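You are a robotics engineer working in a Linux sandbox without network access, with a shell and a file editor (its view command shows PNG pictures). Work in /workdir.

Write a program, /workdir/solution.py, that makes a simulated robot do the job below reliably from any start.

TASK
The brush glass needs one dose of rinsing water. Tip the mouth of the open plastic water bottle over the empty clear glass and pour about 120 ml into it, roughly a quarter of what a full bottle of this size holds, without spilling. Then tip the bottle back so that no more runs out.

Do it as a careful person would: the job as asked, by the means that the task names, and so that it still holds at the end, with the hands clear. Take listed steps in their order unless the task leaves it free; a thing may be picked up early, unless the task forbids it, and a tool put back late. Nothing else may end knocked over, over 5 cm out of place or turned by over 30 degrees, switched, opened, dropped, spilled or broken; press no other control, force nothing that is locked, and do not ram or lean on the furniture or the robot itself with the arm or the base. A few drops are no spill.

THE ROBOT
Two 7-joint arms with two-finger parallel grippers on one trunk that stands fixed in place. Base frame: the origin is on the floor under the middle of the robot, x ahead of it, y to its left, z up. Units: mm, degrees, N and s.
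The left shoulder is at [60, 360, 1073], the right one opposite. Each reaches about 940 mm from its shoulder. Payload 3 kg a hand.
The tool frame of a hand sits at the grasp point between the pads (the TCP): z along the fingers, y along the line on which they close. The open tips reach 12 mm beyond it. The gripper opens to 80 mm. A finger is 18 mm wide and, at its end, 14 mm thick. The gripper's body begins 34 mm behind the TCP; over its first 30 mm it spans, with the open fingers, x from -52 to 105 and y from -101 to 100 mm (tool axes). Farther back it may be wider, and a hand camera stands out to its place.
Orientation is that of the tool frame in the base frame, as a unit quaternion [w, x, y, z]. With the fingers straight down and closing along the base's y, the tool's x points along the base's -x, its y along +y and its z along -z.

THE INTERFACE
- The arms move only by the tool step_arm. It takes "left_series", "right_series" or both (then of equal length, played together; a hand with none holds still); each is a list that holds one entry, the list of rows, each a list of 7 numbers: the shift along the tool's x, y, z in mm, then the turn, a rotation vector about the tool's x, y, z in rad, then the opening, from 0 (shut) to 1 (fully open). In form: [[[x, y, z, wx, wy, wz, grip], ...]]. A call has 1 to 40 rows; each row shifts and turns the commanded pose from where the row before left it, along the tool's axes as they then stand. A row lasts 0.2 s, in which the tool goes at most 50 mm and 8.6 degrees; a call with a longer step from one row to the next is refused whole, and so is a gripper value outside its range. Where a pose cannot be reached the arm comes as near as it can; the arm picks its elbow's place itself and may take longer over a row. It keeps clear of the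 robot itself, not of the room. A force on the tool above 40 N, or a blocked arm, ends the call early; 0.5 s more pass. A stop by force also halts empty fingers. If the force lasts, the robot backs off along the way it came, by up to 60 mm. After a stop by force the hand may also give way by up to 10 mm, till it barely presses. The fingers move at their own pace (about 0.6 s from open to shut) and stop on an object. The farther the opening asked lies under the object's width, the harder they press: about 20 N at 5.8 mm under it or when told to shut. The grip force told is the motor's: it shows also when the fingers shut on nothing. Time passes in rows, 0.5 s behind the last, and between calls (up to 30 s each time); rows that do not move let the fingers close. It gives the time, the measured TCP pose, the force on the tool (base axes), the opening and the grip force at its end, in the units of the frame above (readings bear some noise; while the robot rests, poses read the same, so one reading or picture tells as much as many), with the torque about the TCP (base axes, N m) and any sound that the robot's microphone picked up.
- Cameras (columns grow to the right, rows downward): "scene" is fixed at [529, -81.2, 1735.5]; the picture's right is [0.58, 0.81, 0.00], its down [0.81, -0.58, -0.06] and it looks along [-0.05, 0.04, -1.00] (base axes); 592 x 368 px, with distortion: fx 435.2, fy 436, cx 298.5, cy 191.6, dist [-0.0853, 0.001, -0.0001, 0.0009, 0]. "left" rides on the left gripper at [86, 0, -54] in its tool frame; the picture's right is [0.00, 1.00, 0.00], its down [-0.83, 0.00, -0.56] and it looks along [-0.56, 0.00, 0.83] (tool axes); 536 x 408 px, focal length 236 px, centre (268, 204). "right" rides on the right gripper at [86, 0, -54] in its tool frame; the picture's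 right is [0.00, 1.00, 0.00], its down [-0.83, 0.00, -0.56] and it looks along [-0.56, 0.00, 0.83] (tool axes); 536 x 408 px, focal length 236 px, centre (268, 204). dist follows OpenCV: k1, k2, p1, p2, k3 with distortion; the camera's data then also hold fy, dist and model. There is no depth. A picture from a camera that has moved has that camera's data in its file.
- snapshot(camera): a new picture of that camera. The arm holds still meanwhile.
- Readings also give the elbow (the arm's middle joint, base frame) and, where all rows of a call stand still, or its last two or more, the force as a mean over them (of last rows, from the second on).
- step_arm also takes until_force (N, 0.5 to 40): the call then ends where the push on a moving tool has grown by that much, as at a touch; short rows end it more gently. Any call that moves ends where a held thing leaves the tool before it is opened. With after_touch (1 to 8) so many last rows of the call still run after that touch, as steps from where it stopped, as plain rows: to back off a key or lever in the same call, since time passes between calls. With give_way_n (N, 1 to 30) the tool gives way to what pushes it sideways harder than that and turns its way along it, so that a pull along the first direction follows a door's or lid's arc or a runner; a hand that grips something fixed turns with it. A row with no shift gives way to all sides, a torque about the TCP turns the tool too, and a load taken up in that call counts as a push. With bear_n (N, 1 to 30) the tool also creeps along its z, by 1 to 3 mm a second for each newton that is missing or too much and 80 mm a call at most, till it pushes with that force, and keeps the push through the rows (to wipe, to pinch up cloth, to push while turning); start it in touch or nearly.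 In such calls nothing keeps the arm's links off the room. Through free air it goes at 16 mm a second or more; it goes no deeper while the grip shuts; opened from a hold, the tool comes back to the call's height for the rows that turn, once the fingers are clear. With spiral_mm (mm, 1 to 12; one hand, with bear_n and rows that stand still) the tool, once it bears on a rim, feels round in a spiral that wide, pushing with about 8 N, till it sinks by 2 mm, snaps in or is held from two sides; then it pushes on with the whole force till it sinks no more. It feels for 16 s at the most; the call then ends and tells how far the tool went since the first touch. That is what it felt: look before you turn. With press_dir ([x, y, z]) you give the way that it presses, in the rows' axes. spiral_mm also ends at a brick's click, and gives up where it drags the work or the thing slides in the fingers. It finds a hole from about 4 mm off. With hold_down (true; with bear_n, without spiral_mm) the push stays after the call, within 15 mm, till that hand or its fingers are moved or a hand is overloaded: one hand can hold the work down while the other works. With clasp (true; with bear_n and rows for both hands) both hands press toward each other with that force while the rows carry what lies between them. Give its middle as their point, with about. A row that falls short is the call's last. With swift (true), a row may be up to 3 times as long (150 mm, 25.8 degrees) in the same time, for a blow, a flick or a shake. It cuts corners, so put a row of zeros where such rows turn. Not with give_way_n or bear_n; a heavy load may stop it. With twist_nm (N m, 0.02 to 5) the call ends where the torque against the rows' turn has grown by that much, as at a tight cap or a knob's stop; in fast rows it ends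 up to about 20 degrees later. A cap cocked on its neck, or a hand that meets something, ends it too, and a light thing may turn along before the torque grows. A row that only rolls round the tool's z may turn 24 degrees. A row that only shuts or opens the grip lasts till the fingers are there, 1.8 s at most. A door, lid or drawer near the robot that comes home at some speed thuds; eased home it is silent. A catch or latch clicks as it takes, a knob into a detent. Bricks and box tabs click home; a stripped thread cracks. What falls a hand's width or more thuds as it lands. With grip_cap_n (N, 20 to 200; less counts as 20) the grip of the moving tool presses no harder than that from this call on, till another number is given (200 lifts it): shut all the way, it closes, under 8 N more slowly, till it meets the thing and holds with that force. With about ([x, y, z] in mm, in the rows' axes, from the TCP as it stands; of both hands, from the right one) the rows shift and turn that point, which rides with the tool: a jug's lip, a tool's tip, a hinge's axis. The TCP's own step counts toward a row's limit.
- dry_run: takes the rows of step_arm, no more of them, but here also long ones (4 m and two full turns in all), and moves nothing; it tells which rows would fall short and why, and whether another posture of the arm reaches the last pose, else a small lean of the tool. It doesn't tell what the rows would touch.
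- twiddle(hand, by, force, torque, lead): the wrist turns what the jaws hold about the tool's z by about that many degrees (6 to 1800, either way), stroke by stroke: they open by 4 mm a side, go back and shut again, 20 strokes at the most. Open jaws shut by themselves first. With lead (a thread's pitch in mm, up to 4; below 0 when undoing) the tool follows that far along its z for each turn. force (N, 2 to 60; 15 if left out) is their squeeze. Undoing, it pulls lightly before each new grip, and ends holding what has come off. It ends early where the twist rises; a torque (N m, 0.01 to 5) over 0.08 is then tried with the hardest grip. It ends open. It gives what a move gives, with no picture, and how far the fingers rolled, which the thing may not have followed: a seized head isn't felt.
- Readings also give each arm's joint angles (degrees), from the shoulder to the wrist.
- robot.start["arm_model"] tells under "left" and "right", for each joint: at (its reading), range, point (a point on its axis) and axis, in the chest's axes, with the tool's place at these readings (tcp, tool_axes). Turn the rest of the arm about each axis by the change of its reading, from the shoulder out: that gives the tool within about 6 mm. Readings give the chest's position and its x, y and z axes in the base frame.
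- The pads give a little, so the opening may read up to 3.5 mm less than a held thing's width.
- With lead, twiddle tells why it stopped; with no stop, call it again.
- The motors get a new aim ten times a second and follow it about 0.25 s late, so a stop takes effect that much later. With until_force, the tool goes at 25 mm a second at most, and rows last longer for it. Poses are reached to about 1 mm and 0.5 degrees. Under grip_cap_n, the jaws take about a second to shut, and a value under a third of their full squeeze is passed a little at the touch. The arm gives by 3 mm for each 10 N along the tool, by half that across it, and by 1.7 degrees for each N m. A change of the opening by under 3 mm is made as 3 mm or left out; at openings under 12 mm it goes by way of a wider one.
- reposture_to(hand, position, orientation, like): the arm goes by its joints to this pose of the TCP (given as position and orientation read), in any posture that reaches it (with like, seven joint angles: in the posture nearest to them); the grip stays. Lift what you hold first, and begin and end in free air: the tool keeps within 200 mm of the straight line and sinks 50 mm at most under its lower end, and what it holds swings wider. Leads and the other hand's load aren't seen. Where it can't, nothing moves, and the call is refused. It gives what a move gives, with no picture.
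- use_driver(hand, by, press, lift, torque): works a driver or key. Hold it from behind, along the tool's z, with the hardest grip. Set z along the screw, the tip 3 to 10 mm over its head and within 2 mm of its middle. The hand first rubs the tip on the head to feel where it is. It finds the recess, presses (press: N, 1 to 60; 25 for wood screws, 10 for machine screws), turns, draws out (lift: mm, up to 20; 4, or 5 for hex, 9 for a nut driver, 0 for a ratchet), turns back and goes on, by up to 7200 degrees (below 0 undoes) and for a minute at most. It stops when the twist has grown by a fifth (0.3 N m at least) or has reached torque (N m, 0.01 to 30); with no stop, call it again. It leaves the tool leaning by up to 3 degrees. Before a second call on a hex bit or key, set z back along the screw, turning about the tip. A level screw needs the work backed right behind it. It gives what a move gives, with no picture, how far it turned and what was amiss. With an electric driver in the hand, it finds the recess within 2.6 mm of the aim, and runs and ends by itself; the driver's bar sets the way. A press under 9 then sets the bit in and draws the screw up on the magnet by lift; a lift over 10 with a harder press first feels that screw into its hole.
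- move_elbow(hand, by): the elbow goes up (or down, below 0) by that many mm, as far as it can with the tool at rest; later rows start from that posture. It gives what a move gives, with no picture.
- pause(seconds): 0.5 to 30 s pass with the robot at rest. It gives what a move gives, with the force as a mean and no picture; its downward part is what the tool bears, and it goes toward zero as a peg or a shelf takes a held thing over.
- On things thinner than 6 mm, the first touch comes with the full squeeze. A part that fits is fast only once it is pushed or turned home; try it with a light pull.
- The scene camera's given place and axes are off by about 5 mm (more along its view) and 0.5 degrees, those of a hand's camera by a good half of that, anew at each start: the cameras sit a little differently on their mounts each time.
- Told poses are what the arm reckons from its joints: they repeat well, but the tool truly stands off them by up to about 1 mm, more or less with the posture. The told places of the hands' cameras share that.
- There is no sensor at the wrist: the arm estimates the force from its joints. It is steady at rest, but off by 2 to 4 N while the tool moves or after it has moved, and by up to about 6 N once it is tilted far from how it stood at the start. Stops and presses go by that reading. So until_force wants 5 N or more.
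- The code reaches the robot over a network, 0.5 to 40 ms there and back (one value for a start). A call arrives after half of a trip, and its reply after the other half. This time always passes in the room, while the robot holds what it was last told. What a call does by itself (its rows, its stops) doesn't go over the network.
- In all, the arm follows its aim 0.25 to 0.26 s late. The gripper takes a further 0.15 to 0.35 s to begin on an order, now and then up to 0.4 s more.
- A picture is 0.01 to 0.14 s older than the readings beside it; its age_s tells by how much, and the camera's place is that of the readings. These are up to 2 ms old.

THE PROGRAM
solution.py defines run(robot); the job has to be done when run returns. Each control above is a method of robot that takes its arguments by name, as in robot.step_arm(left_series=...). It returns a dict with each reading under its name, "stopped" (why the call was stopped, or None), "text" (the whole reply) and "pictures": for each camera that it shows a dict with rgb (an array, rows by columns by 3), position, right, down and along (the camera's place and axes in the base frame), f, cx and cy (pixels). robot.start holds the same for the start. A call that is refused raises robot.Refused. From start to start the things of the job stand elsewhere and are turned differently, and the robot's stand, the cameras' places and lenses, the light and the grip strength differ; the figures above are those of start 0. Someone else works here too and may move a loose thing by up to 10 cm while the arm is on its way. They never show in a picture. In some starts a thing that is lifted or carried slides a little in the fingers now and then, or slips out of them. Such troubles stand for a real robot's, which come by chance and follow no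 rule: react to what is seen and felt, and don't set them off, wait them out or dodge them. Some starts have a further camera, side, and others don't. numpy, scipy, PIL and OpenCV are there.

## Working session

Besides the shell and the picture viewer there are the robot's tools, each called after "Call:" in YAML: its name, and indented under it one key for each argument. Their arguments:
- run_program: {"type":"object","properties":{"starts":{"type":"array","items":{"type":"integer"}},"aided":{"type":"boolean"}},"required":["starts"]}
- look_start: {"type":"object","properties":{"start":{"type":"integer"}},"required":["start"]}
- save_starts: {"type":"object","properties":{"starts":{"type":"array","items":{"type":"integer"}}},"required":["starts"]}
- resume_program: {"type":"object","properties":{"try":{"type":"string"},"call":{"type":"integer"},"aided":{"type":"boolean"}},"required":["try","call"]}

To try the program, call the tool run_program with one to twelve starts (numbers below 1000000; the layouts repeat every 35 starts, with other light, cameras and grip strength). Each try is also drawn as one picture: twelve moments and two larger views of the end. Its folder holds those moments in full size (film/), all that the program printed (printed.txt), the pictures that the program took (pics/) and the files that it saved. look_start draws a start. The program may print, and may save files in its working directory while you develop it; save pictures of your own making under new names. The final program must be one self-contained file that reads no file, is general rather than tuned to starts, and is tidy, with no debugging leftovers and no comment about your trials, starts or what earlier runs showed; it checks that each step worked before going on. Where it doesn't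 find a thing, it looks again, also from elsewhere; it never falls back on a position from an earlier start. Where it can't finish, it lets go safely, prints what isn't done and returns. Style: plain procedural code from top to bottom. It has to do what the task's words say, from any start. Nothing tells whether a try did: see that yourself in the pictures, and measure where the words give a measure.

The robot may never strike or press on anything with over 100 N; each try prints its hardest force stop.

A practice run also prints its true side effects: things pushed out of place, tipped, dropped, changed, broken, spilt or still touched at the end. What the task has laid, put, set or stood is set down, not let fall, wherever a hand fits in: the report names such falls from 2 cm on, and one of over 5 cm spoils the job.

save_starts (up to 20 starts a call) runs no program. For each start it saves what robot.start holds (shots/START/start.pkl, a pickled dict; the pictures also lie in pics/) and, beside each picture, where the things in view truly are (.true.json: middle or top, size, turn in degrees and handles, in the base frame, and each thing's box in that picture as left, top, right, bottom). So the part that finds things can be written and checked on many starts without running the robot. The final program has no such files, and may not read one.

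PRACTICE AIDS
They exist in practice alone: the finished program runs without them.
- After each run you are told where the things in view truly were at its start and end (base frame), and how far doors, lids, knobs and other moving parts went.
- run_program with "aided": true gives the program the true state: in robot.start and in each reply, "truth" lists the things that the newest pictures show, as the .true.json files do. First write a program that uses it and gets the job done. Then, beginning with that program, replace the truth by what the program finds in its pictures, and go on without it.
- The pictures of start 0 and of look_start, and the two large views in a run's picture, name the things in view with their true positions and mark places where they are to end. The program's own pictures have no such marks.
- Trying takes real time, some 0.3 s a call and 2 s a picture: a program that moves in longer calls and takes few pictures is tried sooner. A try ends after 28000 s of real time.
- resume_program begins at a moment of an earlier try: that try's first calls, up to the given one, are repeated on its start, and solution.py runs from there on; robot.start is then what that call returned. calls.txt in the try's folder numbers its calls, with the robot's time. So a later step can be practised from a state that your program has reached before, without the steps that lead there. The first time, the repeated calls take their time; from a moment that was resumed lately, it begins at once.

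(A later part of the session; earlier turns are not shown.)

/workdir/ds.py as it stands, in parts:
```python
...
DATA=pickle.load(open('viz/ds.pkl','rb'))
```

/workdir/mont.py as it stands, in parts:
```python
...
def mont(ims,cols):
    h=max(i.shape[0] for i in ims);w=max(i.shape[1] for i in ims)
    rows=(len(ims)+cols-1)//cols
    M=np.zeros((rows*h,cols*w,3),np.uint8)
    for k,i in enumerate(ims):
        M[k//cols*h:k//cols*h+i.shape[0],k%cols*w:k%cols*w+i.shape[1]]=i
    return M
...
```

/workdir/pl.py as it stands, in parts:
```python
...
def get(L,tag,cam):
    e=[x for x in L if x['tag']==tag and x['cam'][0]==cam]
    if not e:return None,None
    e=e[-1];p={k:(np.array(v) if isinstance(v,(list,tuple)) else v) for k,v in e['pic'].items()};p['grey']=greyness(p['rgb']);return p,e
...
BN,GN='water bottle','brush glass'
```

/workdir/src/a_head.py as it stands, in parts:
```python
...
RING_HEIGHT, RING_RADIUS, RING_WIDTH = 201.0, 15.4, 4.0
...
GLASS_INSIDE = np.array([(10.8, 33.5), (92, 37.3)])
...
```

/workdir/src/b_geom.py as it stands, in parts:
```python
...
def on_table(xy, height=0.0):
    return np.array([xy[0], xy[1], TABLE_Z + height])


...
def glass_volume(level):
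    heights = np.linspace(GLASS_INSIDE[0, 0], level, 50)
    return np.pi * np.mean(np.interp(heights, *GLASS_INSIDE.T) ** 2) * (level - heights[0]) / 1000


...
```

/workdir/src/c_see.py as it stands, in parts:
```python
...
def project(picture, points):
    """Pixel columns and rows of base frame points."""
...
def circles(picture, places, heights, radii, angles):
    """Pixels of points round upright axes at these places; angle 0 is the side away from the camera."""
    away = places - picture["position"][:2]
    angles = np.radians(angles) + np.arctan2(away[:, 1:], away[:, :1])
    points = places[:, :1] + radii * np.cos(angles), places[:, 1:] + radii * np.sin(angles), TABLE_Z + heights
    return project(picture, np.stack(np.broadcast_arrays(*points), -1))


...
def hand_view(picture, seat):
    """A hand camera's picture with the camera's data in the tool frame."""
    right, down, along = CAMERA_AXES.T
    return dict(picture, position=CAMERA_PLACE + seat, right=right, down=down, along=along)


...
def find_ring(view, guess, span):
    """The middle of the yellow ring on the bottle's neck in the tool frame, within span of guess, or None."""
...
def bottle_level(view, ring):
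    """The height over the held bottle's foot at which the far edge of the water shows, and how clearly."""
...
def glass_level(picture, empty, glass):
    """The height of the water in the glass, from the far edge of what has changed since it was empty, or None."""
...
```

```bash
cd /workdir && cat src/c_see.py src/d_move.py
```

```text
# ---------------------------------------------------------------- seeing

def greyness(rgb):
    """How much less saturated than the table cloth each pixel is: 0 on the cloth, 0.1 through glass, 0.4 on water."""
    light = cv2.GaussianBlur((rgb.astype(np.float32) / 255) ** 2.2, (0, 0), 1.2)
    red, green, blue = cv2.split(255 * light ** (1 / 2.2))
    pale, hue = blue / (0.5 * red + 0.5 * green + 4), (green + 2) / (red + 2)
    cloth = (hue > 0.3) & (hue < 0.9) & (pale < 0.5) & (red > 35)
    if cloth.sum() < 1000:
        return np.ones_like(pale)
    chosen = cloth
    for _ in range(4):
        excess = pale - np.polyval(np.polyfit(hue[chosen][::5], pale[chosen][::5], 1), hue)
        chosen = cloth & (np.abs(excess) < 4 * np.median(np.abs(excess[chosen])))
    return excess.astype(np.float32)


def project(picture, points):
    """Pixel columns and rows of base frame points."""
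    rays = points - picture["position"]
    depth = np.maximum(rays @ picture["along"], 1)
    x, y = rays @ picture["right"] / depth, rays @ picture["down"] / depth
    if "dist" in picture:
        k1, k2, p1, p2, k3 = picture["dist"]
        square = np.minimum(x * x + y * y, 2)
        scale = 1 + square * (k1 + square * (k2 + square * k3))
        x, y = (x * scale + 2 * p1 * x * y + p2 * (square + 2 * x * x),
                y * scale + 2 * p2 * x * y + p1 * (square + 2 * y * y))
    return np.stack([picture["f"] * x + picture["cx"], picture.get("fy", picture["f"]) * y + picture["cy"]], -1) - 0.5


def sample(image, pixels):
    """The image's values at a table of pixels; NaN beyond its border."""
    return cv2.remap(image, pixels.astype(np.float32), None, cv2.INTER_LINEAR, borderValue=(np.nan,) * 4)


def grid(centre, span, step):
    """Points step apart, up to span from centre along each axis, as rows."""
    axes = [np.arange(-reach, reach + step / 2, step) for reach in np.broadcast_to(span, len(centre))]
    return centre + np.stack(np.meshgrid(*axes), -1).reshape(-1, len(centre))


def normals(pixels):
    along = np.gradient(pixels, axis=1)
    return along[..., ::-1] * [-1, 1] / (np.linalg.norm(along, axis=2, keepdims=True) + 1e-9)


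def contrast(image, pixels, outward):
    """For each row of pixels, by how much the image is higher just inside them than just outside."""
    return np.nan_to_num(sample(image, pixels - outward) - sample(image, pixels + outward)).mean(1)


def circles(picture, places, heights, radii, angles):
    """Pixels of points round upright axes at these places; angle 0 is the side away from the camera."""
    away = places - picture["position"][:2]
    angles = np.radians(angles) + np.arctan2(away[:, 1:], away[:, :1])
    points = places[:, :1] + radii * np.cos(angles), places[:, 1:] + radii * np.sin(angles), TABLE_Z + heights
    return project(picture, np.stack(np.broadcast_arrays(*points), -1))


def silhouette(picture, places, shape):
    """Pixels round an upright round thing at each of these places."""
    heights = np.linspace(shape[0, 0], shape[-1, 0], 14)
    radii = np.interp(heights, *shape.T)
    reach = radii + np.gradient(radii, heights) * (picture["position"][2] - TABLE_Z - heights)
    distances = np.linalg.norm(places - picture["position"][:2], axis=1, keepdims=True)
    graze = np.degrees(np.arccos(np.clip(-reach / (distances + 1), -0.9, 0.9)))
    arc = np.linspace(-1, 1, 16)[1:-1]
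    angles = np.hstack([180 + (180 - graze[:, :1]) * arc, -graze, graze[:, -1:] * arc, graze[:, ::-1]])
    order = np.r_[[0] * 14, 0:14, [13] * 14, 13:-1:-1]
    return circles(picture, places, heights[order], radii[order], angles)


def core_greyness(picture, places, name):
    """Greyness at points that the thing surely covers: its label, or the thick foot of the glass."""
    height = 85.0 if name == "bottle" else 8.0
    radii = np.resize([27.0, 18.0, 27.0, 9.0], 24)
    return sample(picture["grey"], circles(picture, places, height, radii, np.arange(0, 360, 15)))


def shape_score(picture, places, name):
    """For each place, up to 1: how well the thing's silhouette there parts grey from cloth."""
    pixels = silhouette(picture, places, BOTTLE_BODY if name == "bottle" else GLASS_OUTSIDE)
    score = contrast(np.tanh(picture["grey"] / 0.1), pixels, 2.5 * normals(pixels))
    core = core_greyness(picture, places, name)
    amiss = 1 - core / 0.2 if name == "bottle" else np.maximum(1 - core / 0.08, (core - 0.4) / 0.15)
    return score - 0.5 * np.nan_to_num(np.clip(amiss, 0, 1)).mean(1)


def line_score(picture, places):
    """For each place: how dark the lines are that a glass there shows at its rim and round its floor."""
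    light = np.log(cv2.GaussianBlur(picture["rgb"][..., 0].astype(np.float32), (0, 0), 0.7) + 10)
    score = 0
    for height, radius, span in ((GLASS_HEIGHT - 0.5, 38.3, 177), (9.3, 33.0, 80)):
        pixels = circles(picture, places, height, radius, np.linspace(-span, span, span // 3))
        aside = 2 * normals(pixels)
        dark = (sample(light, pixels + aside) + sample(light, pixels - aside)) / 2 - sample(light, pixels)
        score = score + np.nan_to_num(np.clip(dark, -0.3, 0.3)).mean(1)
    return score


def fit(pictures, guess, name):
    """The thing's place near guess, each picture fitted by itself, and how well the pictures show it there."""
    fits, scores, weights = [], [], []
    for picture in pictures:
        best = guess
        for span, step in ((15, 1.5), (1.5, 0.5)):
            places = grid(best, span, step)
            score = shape_score(picture, places, name)
            if name == "glass":
                score = 0.6 * score + 2 * line_score(picture, places)
            best = places[np.argmax(score)]
        fits.append(best)
        scores.append(max(score.max(), 0.01))
        weights.append((scores[-1] / np.linalg.norm(on_table(best) - picture["position"])) ** 4)
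    return np.average(fits, 0, weights), sum(scores)


def search(pictures, places, name):
    """The best fit among these places, and how well the pictures show the thing there."""
    score = sum(np.maximum(shape_score(picture, places, name), -0.2) for picture in pictures)
    fits = []
    for _ in range(5):
        peak = places[np.argmax(score)]
        fits.append(fit(pictures, peak, name))
        score[np.linalg.norm(places - peak, axis=1) < 30] = -np.inf
    return max(fits, key=lambda found: found[1])


def find_cloth(pictures):
    """The corners of the evenly checked cloth that all these pictures show on the table, or None."""
    cells = grid(WORK_MIDDLE, 600, 5).reshape(241, 241, 2)
    even = np.ones((241, 241), bool)
    for picture in pictures:
        pixels = project(picture, np.dstack([cells, np.full(even.shape, TABLE_Z)]))
        colour = cv2.GaussianBlur(sample(cv2.blur(picture["rgb"].astype(np.float32), (3, 3)), pixels), (9, 9), 2)
        hue = colour[..., 1] / (colour[..., 0] + 1)
        even &= np.isfinite(hue) & (np.abs(cv2.GaussianBlur(sample(picture["grey"], pixels), (3, 3), 1)) < 0.07)
        if even.any():
            even &= np.abs(hue - np.median(hue[even])) < 0.1
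    even = cv2.morphologyEx(even.astype(np.uint8), cv2.MORPH_OPEN, np.ones((9, 9))) > 0
    return cv2.boxPoints(cv2.minAreaRect(cells[even].astype(np.float32))) if even.sum() > 4000 else None


def cloth_margin(cloth, places):
    """How far inside the cloth's edges each of the places lies."""
    sides = cloth[[1, 3]] - cloth[0]
    lengths = np.linalg.norm(sides, axis=1)
    along = (places - cloth[0]) @ sides.T / lengths
    return np.minimum(along, lengths - along).min(-1)


def hand_view(picture, seat):
    """A hand camera's picture with the camera's data in the tool frame."""
    right, down, along = CAMERA_AXES.T
    return dict(picture, position=CAMERA_PLACE + seat, right=right, down=down, along=along)


def camera_seat(pictures):
    """How far a hand camera sits off its nominal place, from where it shows the open fingers meet their dark pads."""
    light = sum(np.log(cv2.GaussianBlur(picture["rgb"][..., 1].astype(np.float32), (0, 0), 0.8) + 10)
                for picture in pictures)
    view, seat = hand_view(pictures[0], 0), np.zeros(3)
    edge = np.vstack([PAD_EDGE[1] + (end - PAD_EDGE[1]) * np.linspace(0.1, 0.85, 10)[:, None] for end in PAD_EDGE[::2]])
    edge = np.vstack([edge, edge * [1, -1, 1]])
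    outward = np.sign(edge) * [0, 0.6, 0]
    for span, step, darkness in ((9, 0.6, 1.6), (0.9, 0.1, 1)):
        seats = grid(seat, span, step)
        finger, pad = (sample(light, project(view, edge + side - seats[:, None])) for side in (outward, -outward))
        seat = seats[np.argmax((finger - darkness * pad).mean(1))]
    return seat


def find_ring(view, guess, span):
    """The middle of the yellow ring on the bottle's neck in the tool frame, within span of guess, or None."""
    red, green, blue = cv2.split(cv2.GaussianBlur(view["rgb"].astype(np.float32), (0, 0), 0.8))
    yellow = np.clip(((np.minimum(red, 1.1 * green) - blue) / (red + 15) - 0.3) / 0.35, 0, 1)
    arc, rise = np.linspace(-0.8, 0.8, 8), np.linspace(-0.6, 0.6, 6)
    heights = RING_WIDTH / 2 * np.r_[[-1] * 8, rise, [1] * 8, -rise]
    outward = np.repeat([[0, 1], [1, 0], [0, -1], [-1, 0]], [8, 6, 8, 6], 0)
    ring, scale = guess, view["f"] / (guess[2] - view["position"][2])
    for span, step, gap in ((span, 1.0, 1.3 * scale), ((1.2, 1.2, 4), 0.3, 0.5 * scale), ((0.3, 0.3, 1), 0.1, 2.5)):
        rings = grid(ring, span, step)
        back = view["position"] - rings
        graze = np.arccos(RING_RADIUS / np.linalg.norm(back[:, 1:], axis=1, keepdims=True))
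        angles = np.arctan2(back[:, 2:], back[:, 1:2]) + graze * np.r_[arc, [1] * 6, -arc, [-1] * 6]
        band = np.stack(np.broadcast_arrays(heights, RING_RADIUS * np.cos(angles), RING_RADIUS * np.sin(angles)), -1)
        score = contrast(cv2.GaussianBlur(yellow, (0, 0), gap / 2), project(view, rings[:, None] + band), gap * outward)
        ring = rings[np.argmax(score - 0.006 * np.linalg.norm((rings - guess)[:, 1:], axis=1))]
    return ring if score.max() > 0.33 else None


def bottle_level(view, ring):
    """The height over the held bottle's foot at which the far edge of the water shows, and how clearly."""
    levels = np.arange(LABEL_TOP - 5, 186, 0.25)[:, None]
    radii, angles = np.interp(levels, *BOTTLE_INSIDE.T), np.radians(np.linspace(25, 155, 40))
    shore = np.stack(np.broadcast_arrays(levels - RING_HEIGHT, radii * np.cos(angles), radii * np.sin(angles)), -1)
    pixels = project(view, ring + shore)
    score = contrast(np.clip(view["grey"], 0, 0.4), pixels, 3 * normals(pixels))
    return levels[np.argmax(score), 0], score.max()


def glass_level(picture, empty, glass):
    """The height of the water in the glass, from the far edge of what has changed since it was empty, or None."""
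    tints = [cv2.GaussianBlur(rgb.astype(np.float32), (0, 0), 0.8) + 4 for rgb in (picture["rgb"], empty["rgb"])]
    now, before = (tint / tint.sum(2, keepdims=True) for tint in tints)
    change = np.linalg.norm(now - before, axis=2)
    levels = np.arange(GLASS_INSIDE[0, 0] + 1, 85, 0.25)[:, None]
    pixels = circles(picture, glass[None], levels, np.interp(levels, *GLASS_INSIDE.T), np.linspace(-62, 62, 40))
    outward = normals(pixels)
    faint, strong = (contrast(np.minimum(change, cap) / cap, pixels, 1.5 * outward) for cap in (0.04, 0.2))
    rough = levels[np.argmax(faint), 0]
    strong[np.abs(levels[:, 0] - rough + 2) > 3] = -np.inf
    return levels[np.argmax(strong), 0] if faint.max() > 0.2 else None


# ---------------------------------------------------------------- moving

def read_arm(start, hand):
    arm = {name: np.array(value, float) for name, value in start["arm_model"][hand].items()}
    arm["point"] += start["chest position"]
    arm["tcp"] += start["chest position"]
    arm["axis"] /= np.linalg.norm(arm["axis"], axis=1)[:, None]
    return arm


def tool_pose(job, hand):
    w, x, y, z = job["reply"][hand + "_orientation"]
    return np.array(job["reply"][hand + "_position"], float), Rotation.from_quat([x, y, z, w]).as_matrix()


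def joint_angles(job, hand):
    return np.array(job["reply"][hand + "_joint angles"], float)


def miss(job, hand, pose):
    """How far the hand is from pose, in mm; a degree counts as 2 mm."""
    tcp, rot = tool_pose(job, hand)
    return max(np.linalg.norm(tcp - pose[0]), 2 * np.degrees(np.linalg.norm(rotation_vector(rot.T @ pose[1]))))


def play(job, hand, steps, **options):
    """Run one row for each pose. True if the hand ends at the last one."""
    rows, (tcp, rot) = [], job["aim"][hand]
    for next_tcp, next_rot in steps:
        rows.append(np.r_[rot.T @ (next_tcp - tcp), rotation_vector(rot.T @ next_rot), job["opening"][hand]].tolist())
        tcp, rot = next_tcp, next_rot
    for first in range(0, len(rows), 40):
        job["reply"] = job["robot"].step_arm(**{hand + "_series": [rows[first:first + 40]]}, **options)
        if job["reply"]["stopped"]:
            break
    arrived = not job["reply"]["stopped"] and miss(job, hand, steps[-1]) < 4
    job["aim"][hand] = steps[-1] if arrived else tool_pose(job, hand)
    return arrived


def move(job, hand, poses, stride=40, swing=7, **options):
    """Go in straight lines through the poses. True if the hand ends at the last one."""
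    return play(job, hand, between([job["aim"][hand]] + poses, stride, swing), **options)


def reposture(job, hand, pose, posture):
    """Go by the joints to a pose in free air, in the posture nearest to the given one."""
    x, y, z, w = Rotation.from_matrix(pose[1]).as_quat().tolist()
    try:
        job["reply"] = job["robot"].reposture_to(hand=hand, position=pose[0].tolist(), orientation=[w, x, y, z],
                                                 like=posture.tolist())
    except job["robot"].Refused:
        return False
    job["aim"][hand] = tool_pose(job, hand)
    return miss(job, hand, pose) < 10


def set_fingers(job, opening):
    job["opening"]["right"] = opening
    play(job, "right", [job["aim"]["right"]] * 2, grip_cap_n=GRIP_FORCE)


def wait(job, seconds):
    job["reply"] = job["robot"].pause(seconds=seconds)
```

```bash
cd /workdir && cat src/x_collect.py ds.py pl.py t_all.py showlog.py; ls runs
```

```text
import pickle
def run(robot):
    np.set_printoptions(suppress=True,precision=1,linewidth=170)
    job={'robot':robot,'reply':robot.start,'opening':{'left':1.0,'right':1.0}}
    job['aim']={h:tool_pose(job,h) for h in('left','right')}
    arms={h:read_arm(robot.start,h) for h in('left','right')}
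    LOG=[];T={};out=open('log.txt','w')
    def upd(r):
        for t in r.get('truth') or []:T[t['name']]=t
    upd(robot.start)
    def note(tag,ok=None):
        r=job['reply'];upd(r);b=T.get('water bottle',{});g=T.get('brush glass',{})
        tcp,rot=tool_pose(job,'right')
        print(tag,ok,r['clock'],r['stopped'],r['right_joint angles'],r['right_finger_gap'],r['right_grip_force'],r['right_ft_force'],'B',b.get('centre'),b.get('tilt'),'inhand',rot.T@(np.array(b.get('centre',[0,0,0]))-tcp),'G',g.get('centre'),file=out,flush=True)
        if ok is False:print('NOT OK',tag,r['stopped'])
    def snap(tag,cam):
        r=robot.snapshot(camera=cam);upd(r);p=dict(r['pictures'][cam])
        LOG.append(dict(tag=tag,cam=cam,pic=p,truth={k:dict(v) for k,v in T.items() if k in('water bottle','brush glass','lid')},pose={h:tool_pose(job,h) for h in('left','right')},clock=job['reply']['clock']))
        note('snap '+tag+' '+cam)
    xy=lambda n:np.array(T[n]['centre'][:2],float)
    try:
        D=np.diag([-1.,1,-1])
        park=camera_pose(np.array([450,360,1270.]),np.array([720,20,760.]),0)
        note('park',move(job,'left',[park]))
        note('survey',move(job,'right',[camera_pose(np.array([500,-260,1230.]),np.array([720,-20,760.]),0)]))
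        for c in('left','right','scene'):snap('survey',c)
        for attempt in range(3):
            B,G=xy('water bottle'),xy('brush glass')
            P=plan_grip(arms['right'],B,G);way=approach_poses(B,P['yaw'],P['height'])
            note('over',reposture(job,'right',way[0],P['posture']));snap('over','right')
            if np.linalg.norm(xy('water bottle')-B)>3:
                print('moved early',B,xy('water bottle'));continue
            note('far',move(job,'right',[way[1]]));snap('far','right')
            if np.linalg.norm(xy('water bottle')-B)>3 or np.linalg.norm(xy('brush glass')-G)>3:
                print('moved',B,xy('water bottle'),G,xy('brush glass'));move(job,'right',[way[0]]);continue
            note('near',move(job,'right',way[2:4],30));snap('near','right')
            if np.linalg.norm(xy('water bottle')-B)>3:
                print('moved late',B,xy('water bottle'));move(job,'right',way[2::-1]);continue
            break
        note('in',move(job,'right',[way[4]],15))
        set_fingers(job,0.0);note('grip');snap('gripped','right')
        foot=np.array([-P['height'],0,GRIP_SHORT])
        snap('park','left');G=xy('brush glass')
        pour,room=plan_pour(arms['right'],joint_angles(job,'right'),way[4],G,foot)
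        W=plan_watch(arms['left'],joint_angles(job,'left'),G,pour,foot)
        note('high',reposture(job,'left',W['high'],W['posture']));snap('high','left')
        lifted=(way[4][0]+UP*pour['lift'],way[4][1])
        note('lift',move(job,'right',[lifted],10));snap('lifted','right')
        def regauge():
            tcp,rot=tool_pose(job,'right');f=rot.T@(np.array(T['water bottle']['centre'])-tcp)[...]-[106,0,0]
            if abs(f[0]-foot[0])>3:print('slid',job['reply']['clock'],foot,f,job['reply']['right_finger_gap']);foot[0]=f[0]
        regauge();lifted=(way[4][0]+UP*(pour['lift']-foot[0]-P['height']),way[4][1]);move(job,'right',[lifted],10)
        carry=carry_poses(lifted,G,pour,foot)
        note('carry',move(job,'right',carry[1:],25,5));snap('beside','right');regauge();snap('high2','left')
        note('low',move(job,'left',[W['low']]));snap('low','left')
        if np.linalg.norm(xy('brush glass')-G)>3:
            print('glass moved',G,xy('brush glass'));G=xy('brush glass');move(job,'right',[pour_pose(G,pour,foot,0)],20)
        tip=lambda a,b,s:play(job,'right',[pour_pose(G,pour,foot,t) for t in np.linspace(a,b,int(abs(b-a)/s)+2)[1:]])
        note('tip',tip(0,66,3));snap('t66','left');snap('t66','right');regauge()
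        note('tip',tip(66,73,1));last=73
        for t in(79,81,83):
            note('tip',tip(last,t,0.3));last=t
            snap('t%d a'%t,'left');wait(job,1.5);snap('t%d b'%t,'left')
            if t>80:wait(job,3);snap('t%d c'%t,'left')
        snap('t83','right');regauge()
        note('back',tip(83,66,2));snap('back66','left');note('back',tip(66,0,4));snap('back0','right')
        note('high',move(job,'left',[W['high']]))
        note('return',move(job,'right',carry[1::-1],25,5));snap('returned','right');regauge()
        note('down',not move(job,'right',[(way[4][0]-UP*5,way[4][1])],4,until_force=5));print(job['reply']['text'][:200],file=out)
        set_fingers(job,1.0);note('open')
        note('out',move(job,'right',[way[3]],15));snap('after near','right')
        note('out',move(job,'right',way[2:0:-1],30));snap('after far','right')
        move(job,'right',[way[0]])
        o=bearing(G-arms['right']['point'][0,:2])+35
        gw=approach_poses(G,o,150)
        move(job,'right',[gw[0]]);p=gw[1][0].copy();p[2]=TABLE_Z+125
        if np.linalg.norm(B-G)>190:
            move(job,'right',[(p,gw[1][1])]);snap('glass close','right')
    finally:
        pickle.dump(LOG,open('log.pkl','wb'))
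from pl import *
from vis0 import load
import os
def build(pat):
    out=[]
    for name,L in logs(pat):
        S={h:camera_seat([load(f'runs/{name}/pics/000_{h}.png'),get(L,'survey',h[0])[0]]) for h in('left','right')};P={}
        for e in L:
            p,_=get([e],e['tag'],e['cam'][0])
            if e['cam'] in S:p['position']=p['position']+e['pose'][e['cam']][1]@S[e['cam']]
            p['e']={k:v for k,v in e.items() if k!='pic'};P[e['tag'],e['cam'][0]]=p
        out.append((name[9:],P,txy(L[2],BN),txy(L[2],GN),S))
    return out
if not os.path.exists('viz/ds.pkl'):pickle.dump(build('00[567]*'),open('viz/ds.pkl','wb'))
DATA=pickle.load(open('viz/ds.pkl','rb'))
import sys,pickle,glob,time
from showlog import logs
from mont import mont
exec(''.join(open('src/'+f).read() for f in('a_head.py','b_geom.py','c_see.py')))
np.set_printoptions(suppress=True,precision=2,linewidth=190)
def get(L,tag,cam):
    e=[x for x in L if x['tag']==tag and x['cam'][0]==cam]
    if not e:return None,None
    e=e[-1];p={k:(np.array(v) if isinstance(v,(list,tuple)) else v) for k,v in e['pic'].items()};p['grey']=greyness(p['rgb']);return p,e
def txy(e,n):return np.array(e['truth'][n]['centre'][:2],float)
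BN,GN='water bottle','brush glass'
from ds import *
for name,P,B,G,S in DATA:
    ps=[P['survey',c] for c in 'lrs'];t=time.time();cl=find_cloth(ps[:2]);Q=grid(WORK_MIDDLE,600,6);Q=Q[(cloth_margin(cl,Q)>15)&(np.linalg.norm(Q-[60,-360],axis=1)<REACH)]
    b,sb=search(ps,Q,'bottle');Q2=Q[np.linalg.norm(Q-b,axis=1)>75];g,sg=search(ps,Q2,'glass');t=time.time()-t
    b2,sb2=search(ps,Q[np.linalg.norm(Q-B,axis=1)>50],'bottle');g2,sg2=search(ps,Q2[np.linalg.norm(Q2-G,axis=1)>50],'glass')
    print(name.ljust(6),'%.1fs'%t,(b-B).round(),'%.2f / %.2f'%(sb,sb2),(b2-G).round(),'|',(g-G).round(),'%.2f / %.2f'%(sg,sg2),(g2-B).round(),'margin',cloth_margin(cl,np.array([B,G])).round())
import sys,glob,pickle,cv2,numpy as np
from mont import mont
def logs(pat):
    for f in sorted(glob.glob(f'runs/{pat}/log.pkl')):yield f.split('/')[1],pickle.load(open(f,'rb'))
if __name__=='__main__':
    pat=sys.argv[1];tags=[t.split(':') for t in sys.argv[2].split(',')];cols=int(sys.argv[3]);k=float(sys.argv[4]) if len(sys.argv)>4 else 1
    ims=[]
    for name,L in logs(pat):
        for tag,cam in tags:
            e=[x for x in L if x['tag']==tag and x['cam'][0]==cam]
            i=np.clip(e[-1]['pic']['rgb'][...,::-1]*1.25,0,255).astype(np.uint8) if e else np.zeros((408,536,3),np.uint8)
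            i=cv2.resize(i,None,fx=k,fy=k,interpolation=cv2.INTER_AREA)
            cv2.putText(i,name[4:]+' '+tag,(5,15),0,0.5,(0,0,255),1);ims.append(i)
    cv2.imwrite('viz/s.png',mont(ims,cols))
003_start1
004_start14
005_start0
005_start15
005_start2
005_start4
006_start11
006_start13
006_start17
006_start22
006_start26
006_start29
006_start3
006_start32
006_start6
006_start7
006_start8
006_start9
007_start1031
007_start115
007_start123456
007_start20021
007_start257
007_start300018
007_start40
007_start5004
007_start654321
007_start77777
```

```bash
cd /workdir && cat > t_fin.py <<'E'
from ds import *
def truering(p):
    e=p['e'];tcp,rot=e['pose']['right'];b=e['truth'][BN]
    return rot.T@(np.array(b['centre'])-tcp)+[RING_HEIGHT-106.5,0,0]
for name,P,B,G,S in DATA:
    s=name.ljust(6)
    for tag in('near','gripped','lifted','beside','t66','t83','back0','returned','after near'):
        if (tag,'r') not in P:s+=' '*18;continue
        p=P[tag,'r'];v=hand_view(p,S['right']);tr=truering(p)
        if 'near' in tag:guess,span=tr+[0,4,-5],(4,14,14)
        else:guess,span=np.array([tr[0]+3,0,4]),(14,4,5)
        t=time.time();r=find_ring(v,guess,span);t=time.time()-t
        s+=' |'+('None'.ljust(16) if r is None else '%5.1f%5.1f%5.1f '%tuple(r-tr))
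        if tag in('gripped','beside') and r is not None:s+='L%5.1f %.2f'%bottle_level(v,r)
    print(s,'%.1f'%t)
E
python3 t_fin.py; cat > t_fin2.py <<'E'
from ds import *
for name,P,B,G,S in DATA:
    s=name.ljust(6)
    for tag,c,n in(('over','r','bottle'),('far','r','bottle'),('near','r','bottle'),('park','l','glass'),('high','l','glass'),('high2','l','glass'),('low','l','glass'),('t66','l','glass')):
        if (tag,c) not in P:s+=' '*18;continue
        T=B if n=='bottle' else G
        b,sc=fit([P[tag,c]],T+[4,-3],n);s+=' |%5.1f%5.1f %.2f'%(*(b-T),sc)
    e=P.get(('t66','l'))
    for tag in('low','t79 a','t79 b','t81 a','t81 c','t83 a','t83 b','t83 c','back66'):
        if (tag,'l') in P:
            l=glass_level(P[tag,'l'],e,b);s+=' %4s'%('-' if l is None else '%.0f'%glass_volume(l))
    print(s)
E
python3 t_fin2.py
```

```text
0      |  0.5  0.7 -2.0  |  0.1  0.3 -0.3 L140.5 0.27 | -0.3  0.7 -0.6  | -0.2  0.1 -0.3 L140.2 0.25 |  0.5  0.7 -0.8  |  0.7  0.0 -0.2  | -0.7  0.7 -0.1  |  0.0  0.7  0.1  |  0.2 -0.3 -2.3  0.0
15     |  1.1  0.6 -0.7  | -0.1  0.9 -0.1 L140.8 0.25 |  0.4  1.2 -0.0  | -0.1  0.8  0.9 L140.8 0.30 |  0.3  0.5 -0.2  |  0.7  0.3 -0.7  | -0.7  1.1 -0.4  |  0.0  2.1 -0.5  |  1.0  0.8 -0.6  0.0
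2      |  2.3  0.3 -2.5  |  0.2  0.1 -0.5 L140.5 0.22 |  0.2 -0.2 -0.2  |  0.9  0.4 -0.1 L140.0 0.23 |  0.7 -0.1  0.5  |  1.1 -0.4  0.4  |  0.0 -0.1 -0.1  |  0.9  0.4 -0.2  |  2.1  1.1 -2.7  0.0
4      |  1.0 -1.4  0.6  |  0.5 -1.1  1.4 L139.8 0.25 |  0.0 -0.9  1.0  | -0.2 -1.5  1.2 L139.5 0.28 | -0.1 -0.3 -0.2  |  0.4 -0.8 -0.1  |  0.6 -1.8  1.3  |  0.6 -0.7  1.2  |  0.4 -0.9  0.8  0.0
11     | -0.5 -0.2 -0.9  | -1.4  0.8  0.9 L139.5 0.28 | -0.7 -0.4  0.4  | -0.7  0.6  0.8 L140.5 0.27 | -1.5  1.3 -0.3  | -1.0  1.7 -0.3  | -1.0 -0.2  0.3  | -0.7 -1.0  0.0  | -0.4 -0.7 -1.3  0.0
13     |  1.1  0.3 -1.0  | -0.2  0.4  0.5 L140.2 0.25 |  0.6  0.4  0.3  |  2.8 -0.7 -3.5 L141.5 0.25 | -0.5  0.1  0.5  |  0.1  0.2 -0.6  |  2.0 -1.4 -2.9  |  0.4 -0.7  0.1  |  0.8 -0.1 -1.4  0.0
17     |  0.8  0.0 -1.4  | -0.1 -0.2  1.8 L139.0 0.26 |  0.6 -0.5  1.5  |  0.5 -0.9  1.5 L139.0 0.28 |  0.5 -0.0  1.3  | -0.3 -0.8  0.9  |  0.3 -1.1  1.3  |  0.6 -0.4  1.0  |  0.9  0.4 -0.9  0.0
22     |  1.2  0.1 -1.4  | -0.1 -0.3  0.5 L140.2 0.08 |  0.2 -0.1  0.4  |  0.4 -0.1  0.8 L140.0 0.27 | -0.7  0.9 -0.4  | -0.4 -0.7  4.9  |  0.2  0.2 -0.1  |  0.5  0.3  0.9  |  1.1 -0.4 -0.9  0.0
26     |  0.4  1.7 -0.1  |  0.0  0.9  0.5 L138.2 0.05 | -0.6  0.7  1.0  |  0.4  0.1  0.4 L139.5 0.27 |  0.3  0.5  0.7  |  0.0 -0.0  0.9  |  0.1  0.6  0.9  |  0.1  0.7  0.8  |  0.6  0.3 -0.9  0.0
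29     |  1.7  0.9 -1.9  |  0.5  0.1  0.2 L140.5 0.27 |  0.8 -0.2 -0.2  |  0.6 -0.1  0.4 L139.5 0.27 |  1.3 -1.0  0.0  |  0.6 -1.0 -0.5  |  1.2 -0.5  0.1  |  0.7 -0.1 -0.6  |  1.5  0.6 -1.7  0.0
3      |  1.0 -0.8 -1.2  |  0.2 -0.6  0.4 L140.2 0.27 | -0.2 -0.5  0.9  | -0.4 -0.3  1.1 L139.8 0.29 | -0.2 -0.8 -0.1  |  0.4 -0.7 -0.1  | -0.4 -0.2  1.3  | -0.9 -0.4  1.2  |  0.9 -0.8 -1.0  0.0
32     |  0.5 -0.3  1.0  | -0.3  0.6  1.4 L139.2 0.24 |  0.4  0.5  1.9  |  0.3  0.2  1.5 L139.2 0.27 |  0.4 -0.2  0.7  |  0.3  0.5 -4.2  |  0.4  0.2  1.4  |  0.2  0.2  0.6  |  1.0  0.3  0.6  0.0
6      |  1.0  0.5 -1.4  |  0.0 -0.9  1.0 L141.0 0.11 |  0.0 -0.6  0.8  |  0.3 -0.2  1.4 L139.2 0.28 |  0.2 -0.5  0.8  |  0.4 -0.3  0.6  |  0.9 -0.0  1.0  |  0.4 -0.2  1.0  |  1.0  0.4 -2.7  0.0
7      |  0.5 -0.7 -1.0  |  0.3 -0.8  0.5 L139.8 0.27 |  0.1 -0.3  0.6  |  0.4 -0.5  1.0 L139.8 0.28 |  0.2 -0.7  0.1  | -0.3  0.0  0.9  | -0.2 -0.2  0.5  |  0.0 -1.0 -0.0  |  0.9 -1.1 -1.1  0.0
8      |  0.7  0.2 -1.6  |  0.6  0.4  0.7 L140.0 0.14 |  0.2  0.2  0.6  |  0.1 -0.0  1.1 L140.0 0.25 | -0.8  0.4  0.7  | -0.4  0.3  1.1  | -0.1  0.1  1.0  |  0.3  0.3  1.2  |  0.9 -0.5 -2.0  0.1
9      |  0.6 -0.2  0.0  |None             |None             |None             |None             |None             |None             |None             |  0.8  0.7 -1.3  0.0
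1031   | -0.3  0.7 -1.6  | -1.5 -0.2  0.0 L140.0 0.28 | -0.8 -0.5  0.3  | -0.7 -0.6 -0.5 L139.8 0.28 | -1.0  0.5  0.0  | -0.2  0.6 -0.5  | -0.6 -0.5  0.2  | -0.7 -0.1 -0.4  | -0.2  0.3 -2.1  0.0
115    |  1.0  0.6 -2.1  | -0.3  1.2  0.1 L140.5 0.25 |  0.3  1.1  0.4  | -0.5  0.8  0.4 L140.5 0.28 |  0.4  1.2  0.4  | -0.5  0.0 -0.5  |  0.2  0.2  0.6  | -0.5  0.3  0.7  |  0.7  0.4 -0.9  0.0
123456 |  1.1  0.1 -0.6  |  0.7 -0.6  1.4 L139.2 0.27 | -0.1 -0.2  1.1  |  0.0 -0.5  0.8 L139.2 0.28 |  0.8  0.5 -1.2  |  0.5  0.1 -1.4  |  0.5 -0.8  1.2  |  0.4 -0.4  1.8  |  1.1 -0.8 -1.2  0.0
20021  |  1.2 -0.7 -0.8  | -0.4  0.8 -0.4 L141.2 0.25 |  0.3  0.9  0.0  |  0.5  0.6 -0.3 L141.2 0.26 |  0.3 -0.2 -1.1  |  0.1 -0.2 -2.0  | -0.3  0.4 -0.3  |  0.3  0.1 -0.0  |  0.9 -0.3  1.0  0.0
257    |  1.6  0.1 -2.3  |  0.7  0.1 -0.5 L140.2 0.17 | -0.8  0.8 -0.6  |None             |None                                                                                     0.0
300018 |  1.3  0.1 -1.2  |  0.8  0.3  1.2 L139.5 0.25 |  0.1  0.1  1.6  | -0.4  0.4  2.1 L139.0 0.29 | -0.1  1.3 -2.4  | -0.1  0.3  1.8  |  0.2 -0.1  2.1  |  0.7 -0.3  2.1  |  1.2  0.5 -1.5  0.0
40     |  1.0  0.6 -1.1  | -0.2 -0.8  0.2 L140.0 0.26 | -0.1 -0.8  0.3  |  0.3 -0.7  1.0 L139.5 0.28 | -0.5 -0.7 -0.1  |  0.2 -1.2  0.7  |  0.1  0.1  0.8  | -0.6  0.3 -0.3  |  1.0  0.3 -1.4  0.0
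5004   |  0.9  0.7 -1.6  | -0.1  1.0  0.6 L139.8 0.17 |  0.1  0.8  0.7  |  0.9  0.6  1.8 L139.2 0.22 |  1.2 -0.2 -0.9  |  0.6 -0.9  0.6  |  1.1 -0.1  1.3  |  0.6  0.8  0.4  |  1.0  0.5 -1.3  0.0
654321 |  0.4 -1.7  0.3  | -0.3 -0.8  1.1 L139.8 0.23 | -0.3 -0.9  1.5  |  0.3 -0.7  2.2 L140.0 0.25 | -1.2 -0.4  1.0  | -1.1  1.1  1.3  | -0.4 -0.8  1.1  |  0.0 -1.1  1.3  |  0.1 -0.9  0.5  0.0
77777  |  0.7 -0.6 -1.8  | -0.3 -0.8 -0.2 L140.2 0.24 | -0.1 -0.3 -0.2  | -0.3 -0.4 -0.2 L140.0 0.24 | -0.2 -0.5  0.3  | -0.2 -0.2  0.4  | -0.3 -0.1 -0.2  | -0.3 -1.0  0.1  |  0.8 -0.6 -1.2  0.0
0                        | -1.0 -4.5 0.63 | -1.5 -2.0 0.64 | -1.0  8.5 0.47 |  0.0  6.0 0.69                   | -0.5  6.5 0.75 | -0.5  6.0 0.76    -    5   26   38   64   75   94  103   99
15                       | -1.5 -2.5 0.63 | -1.5 -1.5 0.68 | 11.5  2.5 0.46 |  0.0  0.5 0.47                   |  1.0 -2.0 0.46 |  2.0 -2.0 0.45    -    4   29   37   55   72   97  116  105
2                        | -3.5 -2.5 0.55 | -1.5 -2.5 0.54 |  2.5-19.5 0.01 | 13.5-16.5 0.01                   |  0.0  1.0 0.88 | -2.0  5.5 0.89    -    -    9   40   64   74   92  104   99
4                        | -2.0 -3.5 0.61 | -1.0 -1.5 0.68 | 11.5-16.5 0.01 | -0.5  2.0 0.62                   | -0.5  1.5 0.78 | -0.0  1.5 0.77    -    4   24   43   58   79   96  106  104
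11     | -3.5  0.0 0.69 | -3.5 -4.0 0.63 | -3.0 -2.0 0.69 | -4.0  4.5 0.68 | -1.0  3.5 0.87 | -1.0  4.0 0.87 | -1.0  4.0 0.96 | -1.0  4.5 0.93    -   24   25   36   70   87   97  115  113
13     | -0.5  2.0 0.68 | -2.0 -1.0 0.55 | -1.0 -1.0 0.56 |  6.0 -3.5 0.63 |  1.5  0.0 0.71 |  1.0  0.0 0.71 |  1.0  0.0 0.85 |  1.5 -0.0 0.77    -    9   12   36   63   74   90  104   95
17     | -1.5  0.5 0.86 | -2.5 -2.0 0.72 | -2.0 -0.5 0.69 |  4.0 -5.0 0.69 | -0.5  0.0 0.76 | -1.0  0.0 0.72 |  0.5  0.5 0.91 |  0.5  1.0 0.95    -    9   23   38   66   74   91  103   99
22     | -2.0 -1.0 0.68 | -1.5 -2.5 0.54 | -1.0 -2.0 0.59 |  3.0 -1.0 0.68 |  0.0 -0.5 0.85 |  0.0 -0.5 0.84 |  0.0 -1.0 0.88 |  0.0 -1.0 0.87   10    5   26   32   67   79   97  114  108
26     |  1.0 -4.5 0.64 |  4.5 -5.5 0.55 |  1.5 -3.0 0.68 | -1.5 -1.5 0.74 | -1.0 -1.0 0.73 | -1.0  1.5 0.79 | -1.0 -1.0 0.79 | -0.5  0.5 0.86    -    4   24   38   65   78   95  108  101
29     |  0.5 -0.5 0.72 |  0.5 -3.0 0.61 |  0.0 -1.5 0.58 | -1.5  0.5 0.68 |  0.5  1.0 0.69 |  0.5  1.0 0.63 |  1.0  0.5 0.70 |  1.0  0.5 0.70   10    4    4   34   57   74   82  106   97
3      |  2.5 -0.5 0.71 | -1.5 -3.0 0.61 | -0.5 -1.0 0.64 |-12.5-18.0 0.01 | 10.0-15.0 0.01 |  1.5  1.5 0.63 |  1.0  1.5 0.63 |  1.5  2.5 0.62  188    9   18   41   62   77   98  106  104
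32     | -2.5  0.0 0.61 | -4.5 -3.5 0.62 | -2.5 -1.5 0.66 |  0.0  1.5 0.79 |  0.5  2.0 0.75 |  0.5  2.5 0.74 |  1.5  0.0 0.76 |  0.5  2.5 0.81    -    4   30   35   57   71   89   97   96
6      | -2.5  2.0 0.58 |  0.0 -3.5 0.48 |  1.0 -1.5 0.43 |  4.0  4.0 0.60 |  2.0  0.5 0.76 |  1.5  0.0 0.75 |  2.0  1.0 0.85 |  1.5  0.5 0.86    -    -    4   29   54   70   88  105   98
7      |  0.5 -1.0 0.90 | -1.5 -2.5 0.73 | -0.5 -2.0 0.87 | -2.5  4.0 0.73 | -2.0  3.5 0.77 | -1.5  3.5 0.78 | -2.0  3.5 0.88 | -2.0  3.5 0.85    -   10   26   35   62   73   94  107   99
8      | -3.0  0.5 0.67 | -2.0 -1.5 0.54 | -2.0 -1.0 0.57 |  1.0  1.0 0.56 |  0.0  2.0 0.75 |  0.5  2.0 0.70 | -0.5  2.5 0.87 |  0.0  2.5 0.86    -    4   30   41   67   77   95  105  103
9      | -0.5 -2.5 0.56 | -1.5 -4.5 0.53 | -1.5 -3.0 0.53 | 11.0  9.0 0.06 | -2.5  4.0 0.52 | -3.0  4.5 0.73 | -3.0  4.5 0.86 | -3.5  5.0 0.80    -   20   31   41   71   76   97  105  105
1031   | -1.5 -0.5 0.75 | -3.0 -3.5 0.69 | -2.0 -2.5 0.70 |  4.5 -3.0 0.25 |  0.5  1.0 0.54 |  0.5  1.0 0.80 |  1.0  0.5 0.91 |  1.0  0.5 0.90    -    4   28   36   63   75   90   99   97
115    | -0.5  0.0 0.69 | -1.5 -3.5 0.60 | -1.5 -2.0 0.66 | -4.0  6.5 0.33 | -2.0  4.5 0.78 | -2.0  4.0 0.84 | -2.5  5.5 0.89 | -2.5  5.5 0.85    -   18   29   38   73   83  103  117  107
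123456 | -3.0  1.0 0.61 | -3.0 -2.5 0.60 | -2.0 -1.5 0.58 |  3.0  0.0 0.73 |  0.0  0.5 0.72 |  0.0  0.0 0.72 |  0.5  0.0 0.81 |  0.5  0.0 0.76    -    7   31   41   61   78   96  110  109
20021  | -0.5  4.5 0.65 | -2.0 -1.0 0.53 | -2.0 -0.5 0.55 | 14.5-11.0 0.21 | -2.0  5.0 0.75 | -2.5  4.5 0.73 | -1.5  3.5 0.87 | -2.5  5.5 0.87    -    4   25   45   69   81  102  108  105
257    |  2.0  1.0 0.93 |  0.5 -4.0 0.52 |  0.0 -1.5 0.56 |  0.0 -1.0 0.38 |  1.0 -1.5 0.77 | -1.0 -0.5 0.92 |  0.5 -2.0 0.90 | -1.0  0.5 0.96   15
300018 | -0.5 -2.5 0.66 | -1.0 -3.0 0.58 | -0.5 -2.5 0.61 | -0.5  1.5 0.64 |  0.0  1.0 0.84 | -0.5  2.0 0.79 | -1.5  1.0 0.93 | -1.5  0.5 0.89    9   11   33   42   70   82  100  106  106
40     | -1.0  1.0 0.74 | -1.0 -2.5 0.52 | -1.0 -2.0 0.60 |  1.5 -5.0 0.34 | -2.0  0.0 0.82 | -2.0  0.0 0.75 | -0.5 -1.0 0.85 | -0.5 -0.5 0.84    -    4   26   34   62   73   90  105  100
5004   | -3.0 -2.0 0.66 | -2.0 -5.5 0.53 | -1.5 -3.5 0.57 |  0.5 -3.0 0.56 |  1.5  3.0 0.82 |  1.0  2.5 0.75 |  1.0  2.5 0.83 |  1.5  2.5 0.72    -    4   12   33   54   73   79  103   86
654321 | -5.0 -4.0 0.60 | -5.0 -4.5 0.61 | -3.5 -2.5 0.60 |  3.0 -3.5 0.34 |  0.0  0.0 0.65 |  0.0 -0.5 0.62 |  0.0 -0.5 0.63 |  0.0 -0.5 0.63    -   26   34   49   80   94  111  121  117
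77777  |  0.0 -1.0 0.88 | -1.5 -3.0 0.77 | -1.0 -1.5 0.82 | -3.0  4.5 0.55 | -2.0  3.5 0.65 | -2.0  3.5 0.62 | -2.5  5.0 0.68 | -2.5  5.0 0.65    -   10   30   36   73   81   98  110  108
```

```bash
cd /workdir && cat > t_v1.py <<'E'
from ds import *
ims=[]
for name,P,B,G,S in DATA:
    if name in('9','13','22'):
        for tag in('gripped','beside','t83'):
            i=P[tag,'r']['rgb'][...,::-1].copy();cv2.putText(i,name+tag,(5,15),0,0.5,(0,0,255),1);ims.append(i)
cv2.imwrite('viz/s.png',mont(ims,3))
E
python3 t_v1.py
```

```text
(no output)
```

View /workdir/viz/s.png

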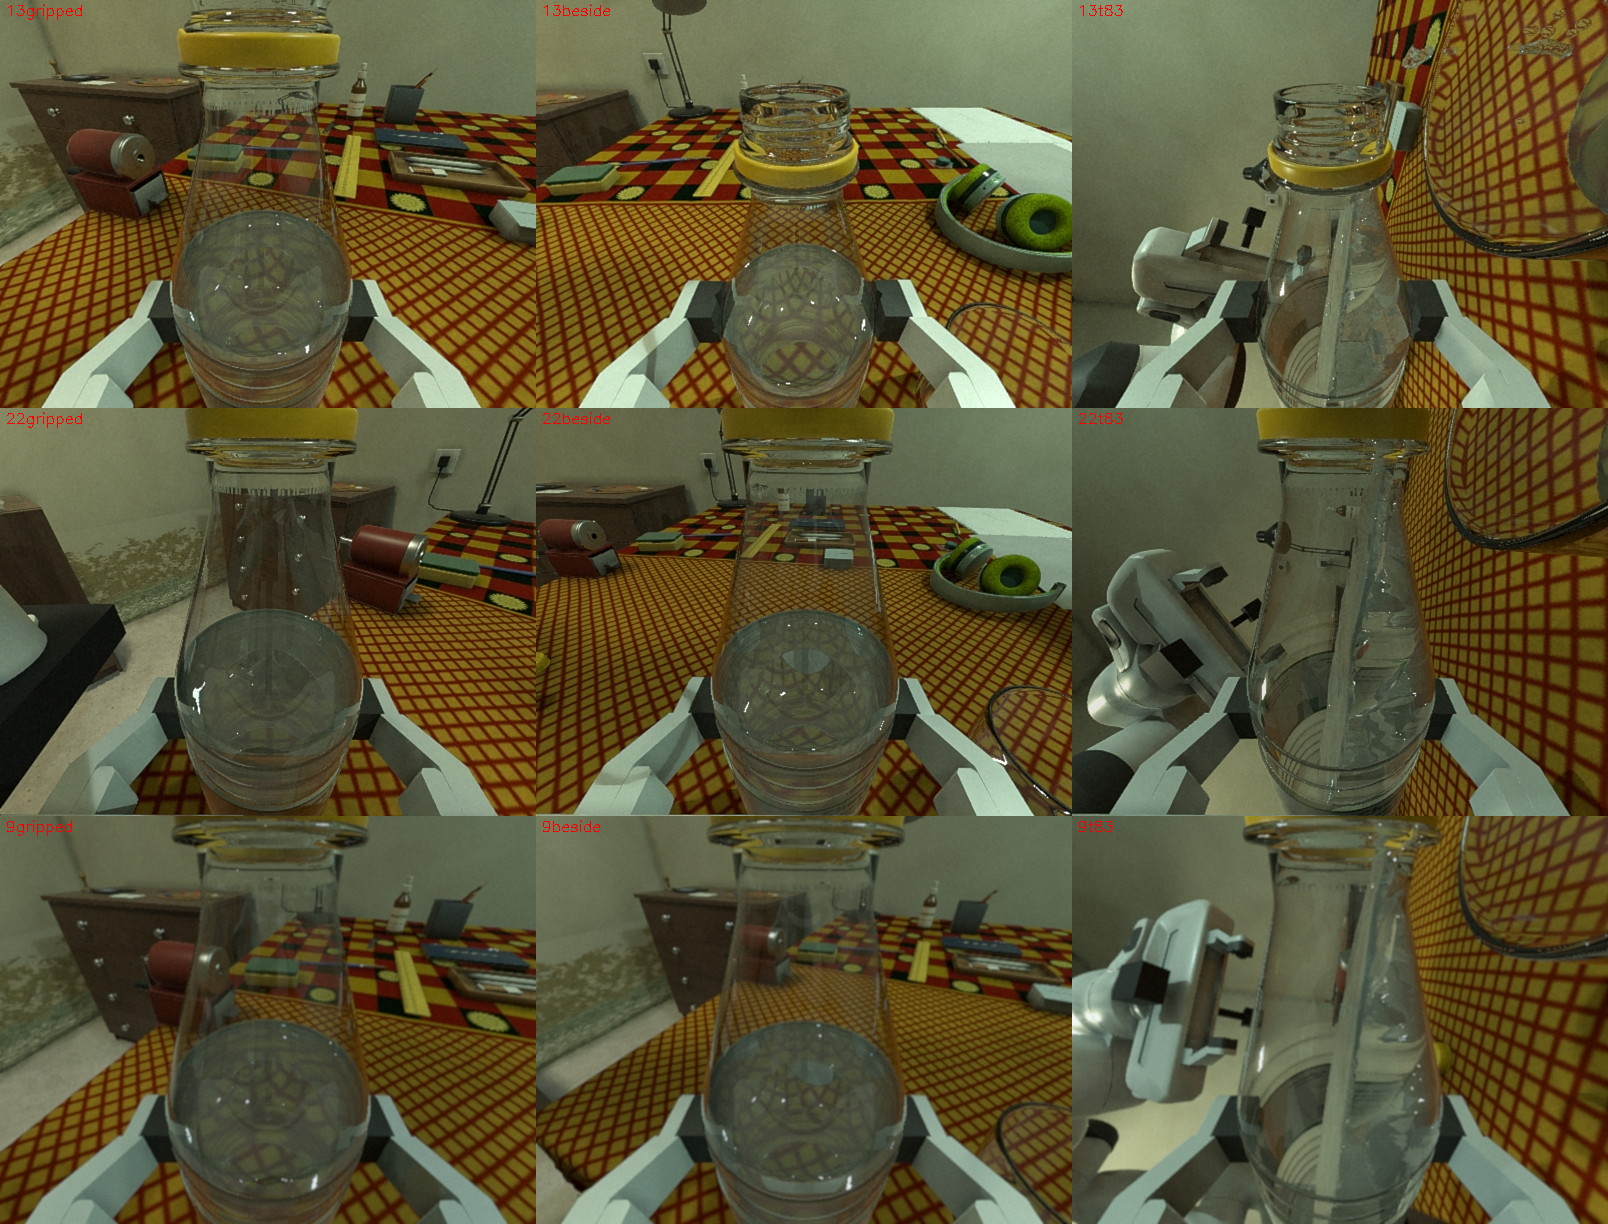

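```bash
cd /workdir && cat > t_v1.py <<'E'
from ds import *
for name,P,B,G,S in DATA:
    e=P['gripped','r']['e'];tcp,rot=e['pose']['right'];b=e['truth'][BN]
    r=rot.T@(np.array(b['centre'])-tcp)+[RING_HEIGHT-106.5,0,0]
    print(name,r,S['right'],project(hand_view(P['gripped','r'],S['right']),r+[2,0,-15.4]).round())
ims=[]
for name,P,B,G,S in DATA:
    if name in('15','5004','13','654321'):
        e=P['t66','l'];g,_=fit([e],G,'glass')
        for tag in('t83 a','t83 b','t83 c','back66'):
            p=P[tag,'l'];l=glass_level(p,e,g);c=project(p,on_table(g,45)).astype(int)
            k=5;i=cv2.resize(np.clip(p['rgb'][c[1]-40:c[1]+40,c[0]-40:c[0]+40,::-1]*1.5,0,255).astype(np.uint8),None,fx=k,fy=k,interpolation=cv2.INTER_CUBIC)
            px=circles(p,g[None],l,np.interp(l,*GLASS_INSIDE.T),np.linspace(-62,62,8))[0]
            for q in px:cv2.circle(i,tuple(((q-c+40.5)*k).astype(int).tolist()),1,(0,255,0),-1)
            cv2.putText(i,'%s %s %.0f'%(name,tag,glass_volume(l)),(5,15),0,0.6,(255,255,255),2);ims.append(i)
cv2.imwrite('viz/s.png',mont(ims,4))
E
python3 t_v1.py
```

```text
0 [86.7  -0.01  4.02] [1.4 2.4 3.8] [249.  32.]
15 [87.2  -1.17  5.04] [ 4.1  0.6 -2.3] [257.  50.]
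2 [78.9  -0.21  4.22] [ 4.7  0.6 -6.2] [263. 104.]
4 [86.    0.53  3.93] [-1.7  3.6  1.4] [245.  11.]
11 [86.5   0.18  3.73] [ 0.5  0.6 -0.8] [265.  27.]
13 [87.59 -0.14  4.42] [2.2 2.1 2.4] [251.  32.]
17 [86.9  -0.29  3.12] [-0.4  2.1  5. ] [248.  11.]
22 [88.2   1.    2.83] [-1.6 -0.   0.2] [275. -10.]
26 [85.39 -0.38  3.61] [ 6.9 -0.8 -4.9] [270.  81.]
29 [87.01 -0.79  4.14] [ 1.9 -1.1  0.4] [270.  34.]
3 [78.91  0.27  4.51] [ 0.2 -2.  -3.2] [280.  80.]
32 [86.49 -0.3   2.65] [ 1.1 -0.6 -1.1] [270.  32.]
6 [86.79  0.32  4.31] [-0.2  0.6  5.3] [265.  15.]
7 [87.    0.61  4.12] [ 1.4  3.7 -2.9] [248.  31.]
8 [86.3   0.4   3.81] [ 4.5  3.1 -0.1] [250.  61.]
9 [87.71 -0.05  4.89] [-4.3  0.4  7.2] [263. -46.]
1031 [83.1   0.12  4.38] [ 2.5 -1.5 -4.8] [277.  67.]
115 [83.42 -0.55  4.25] [-1.   2.5 -0.8] [247.  40.]
123456 [82.3   0.54  3.13] [ 1.3 -4.9  0.1] [303.  67.]
20021 [82.6  -0.51  4.15] [ 1.5 -0.6 -1.5] [268.  65.]
257 [82.4  -0.55  4.19] [ 0.8 -2.  -5.4] [276.  60.]
300018 [82.18 -0.01  2.94] [ 0.3  1.2 -4.3] [260.  59.]
40 [82.4   0.63  3.41] [ 0.5 -0.1  0.4] [272.  60.]
5004 [83.   -1.06  3.24] [1.6 1.7 1.3] [249.  65.]
654321 [82.19  1.75  3.67] [ 0.9 -0.9 -0.6] [284.  64.]
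77777 [83.9   0.6   4.66] [-1.  -0.5  0.9] [275.  36.]
```

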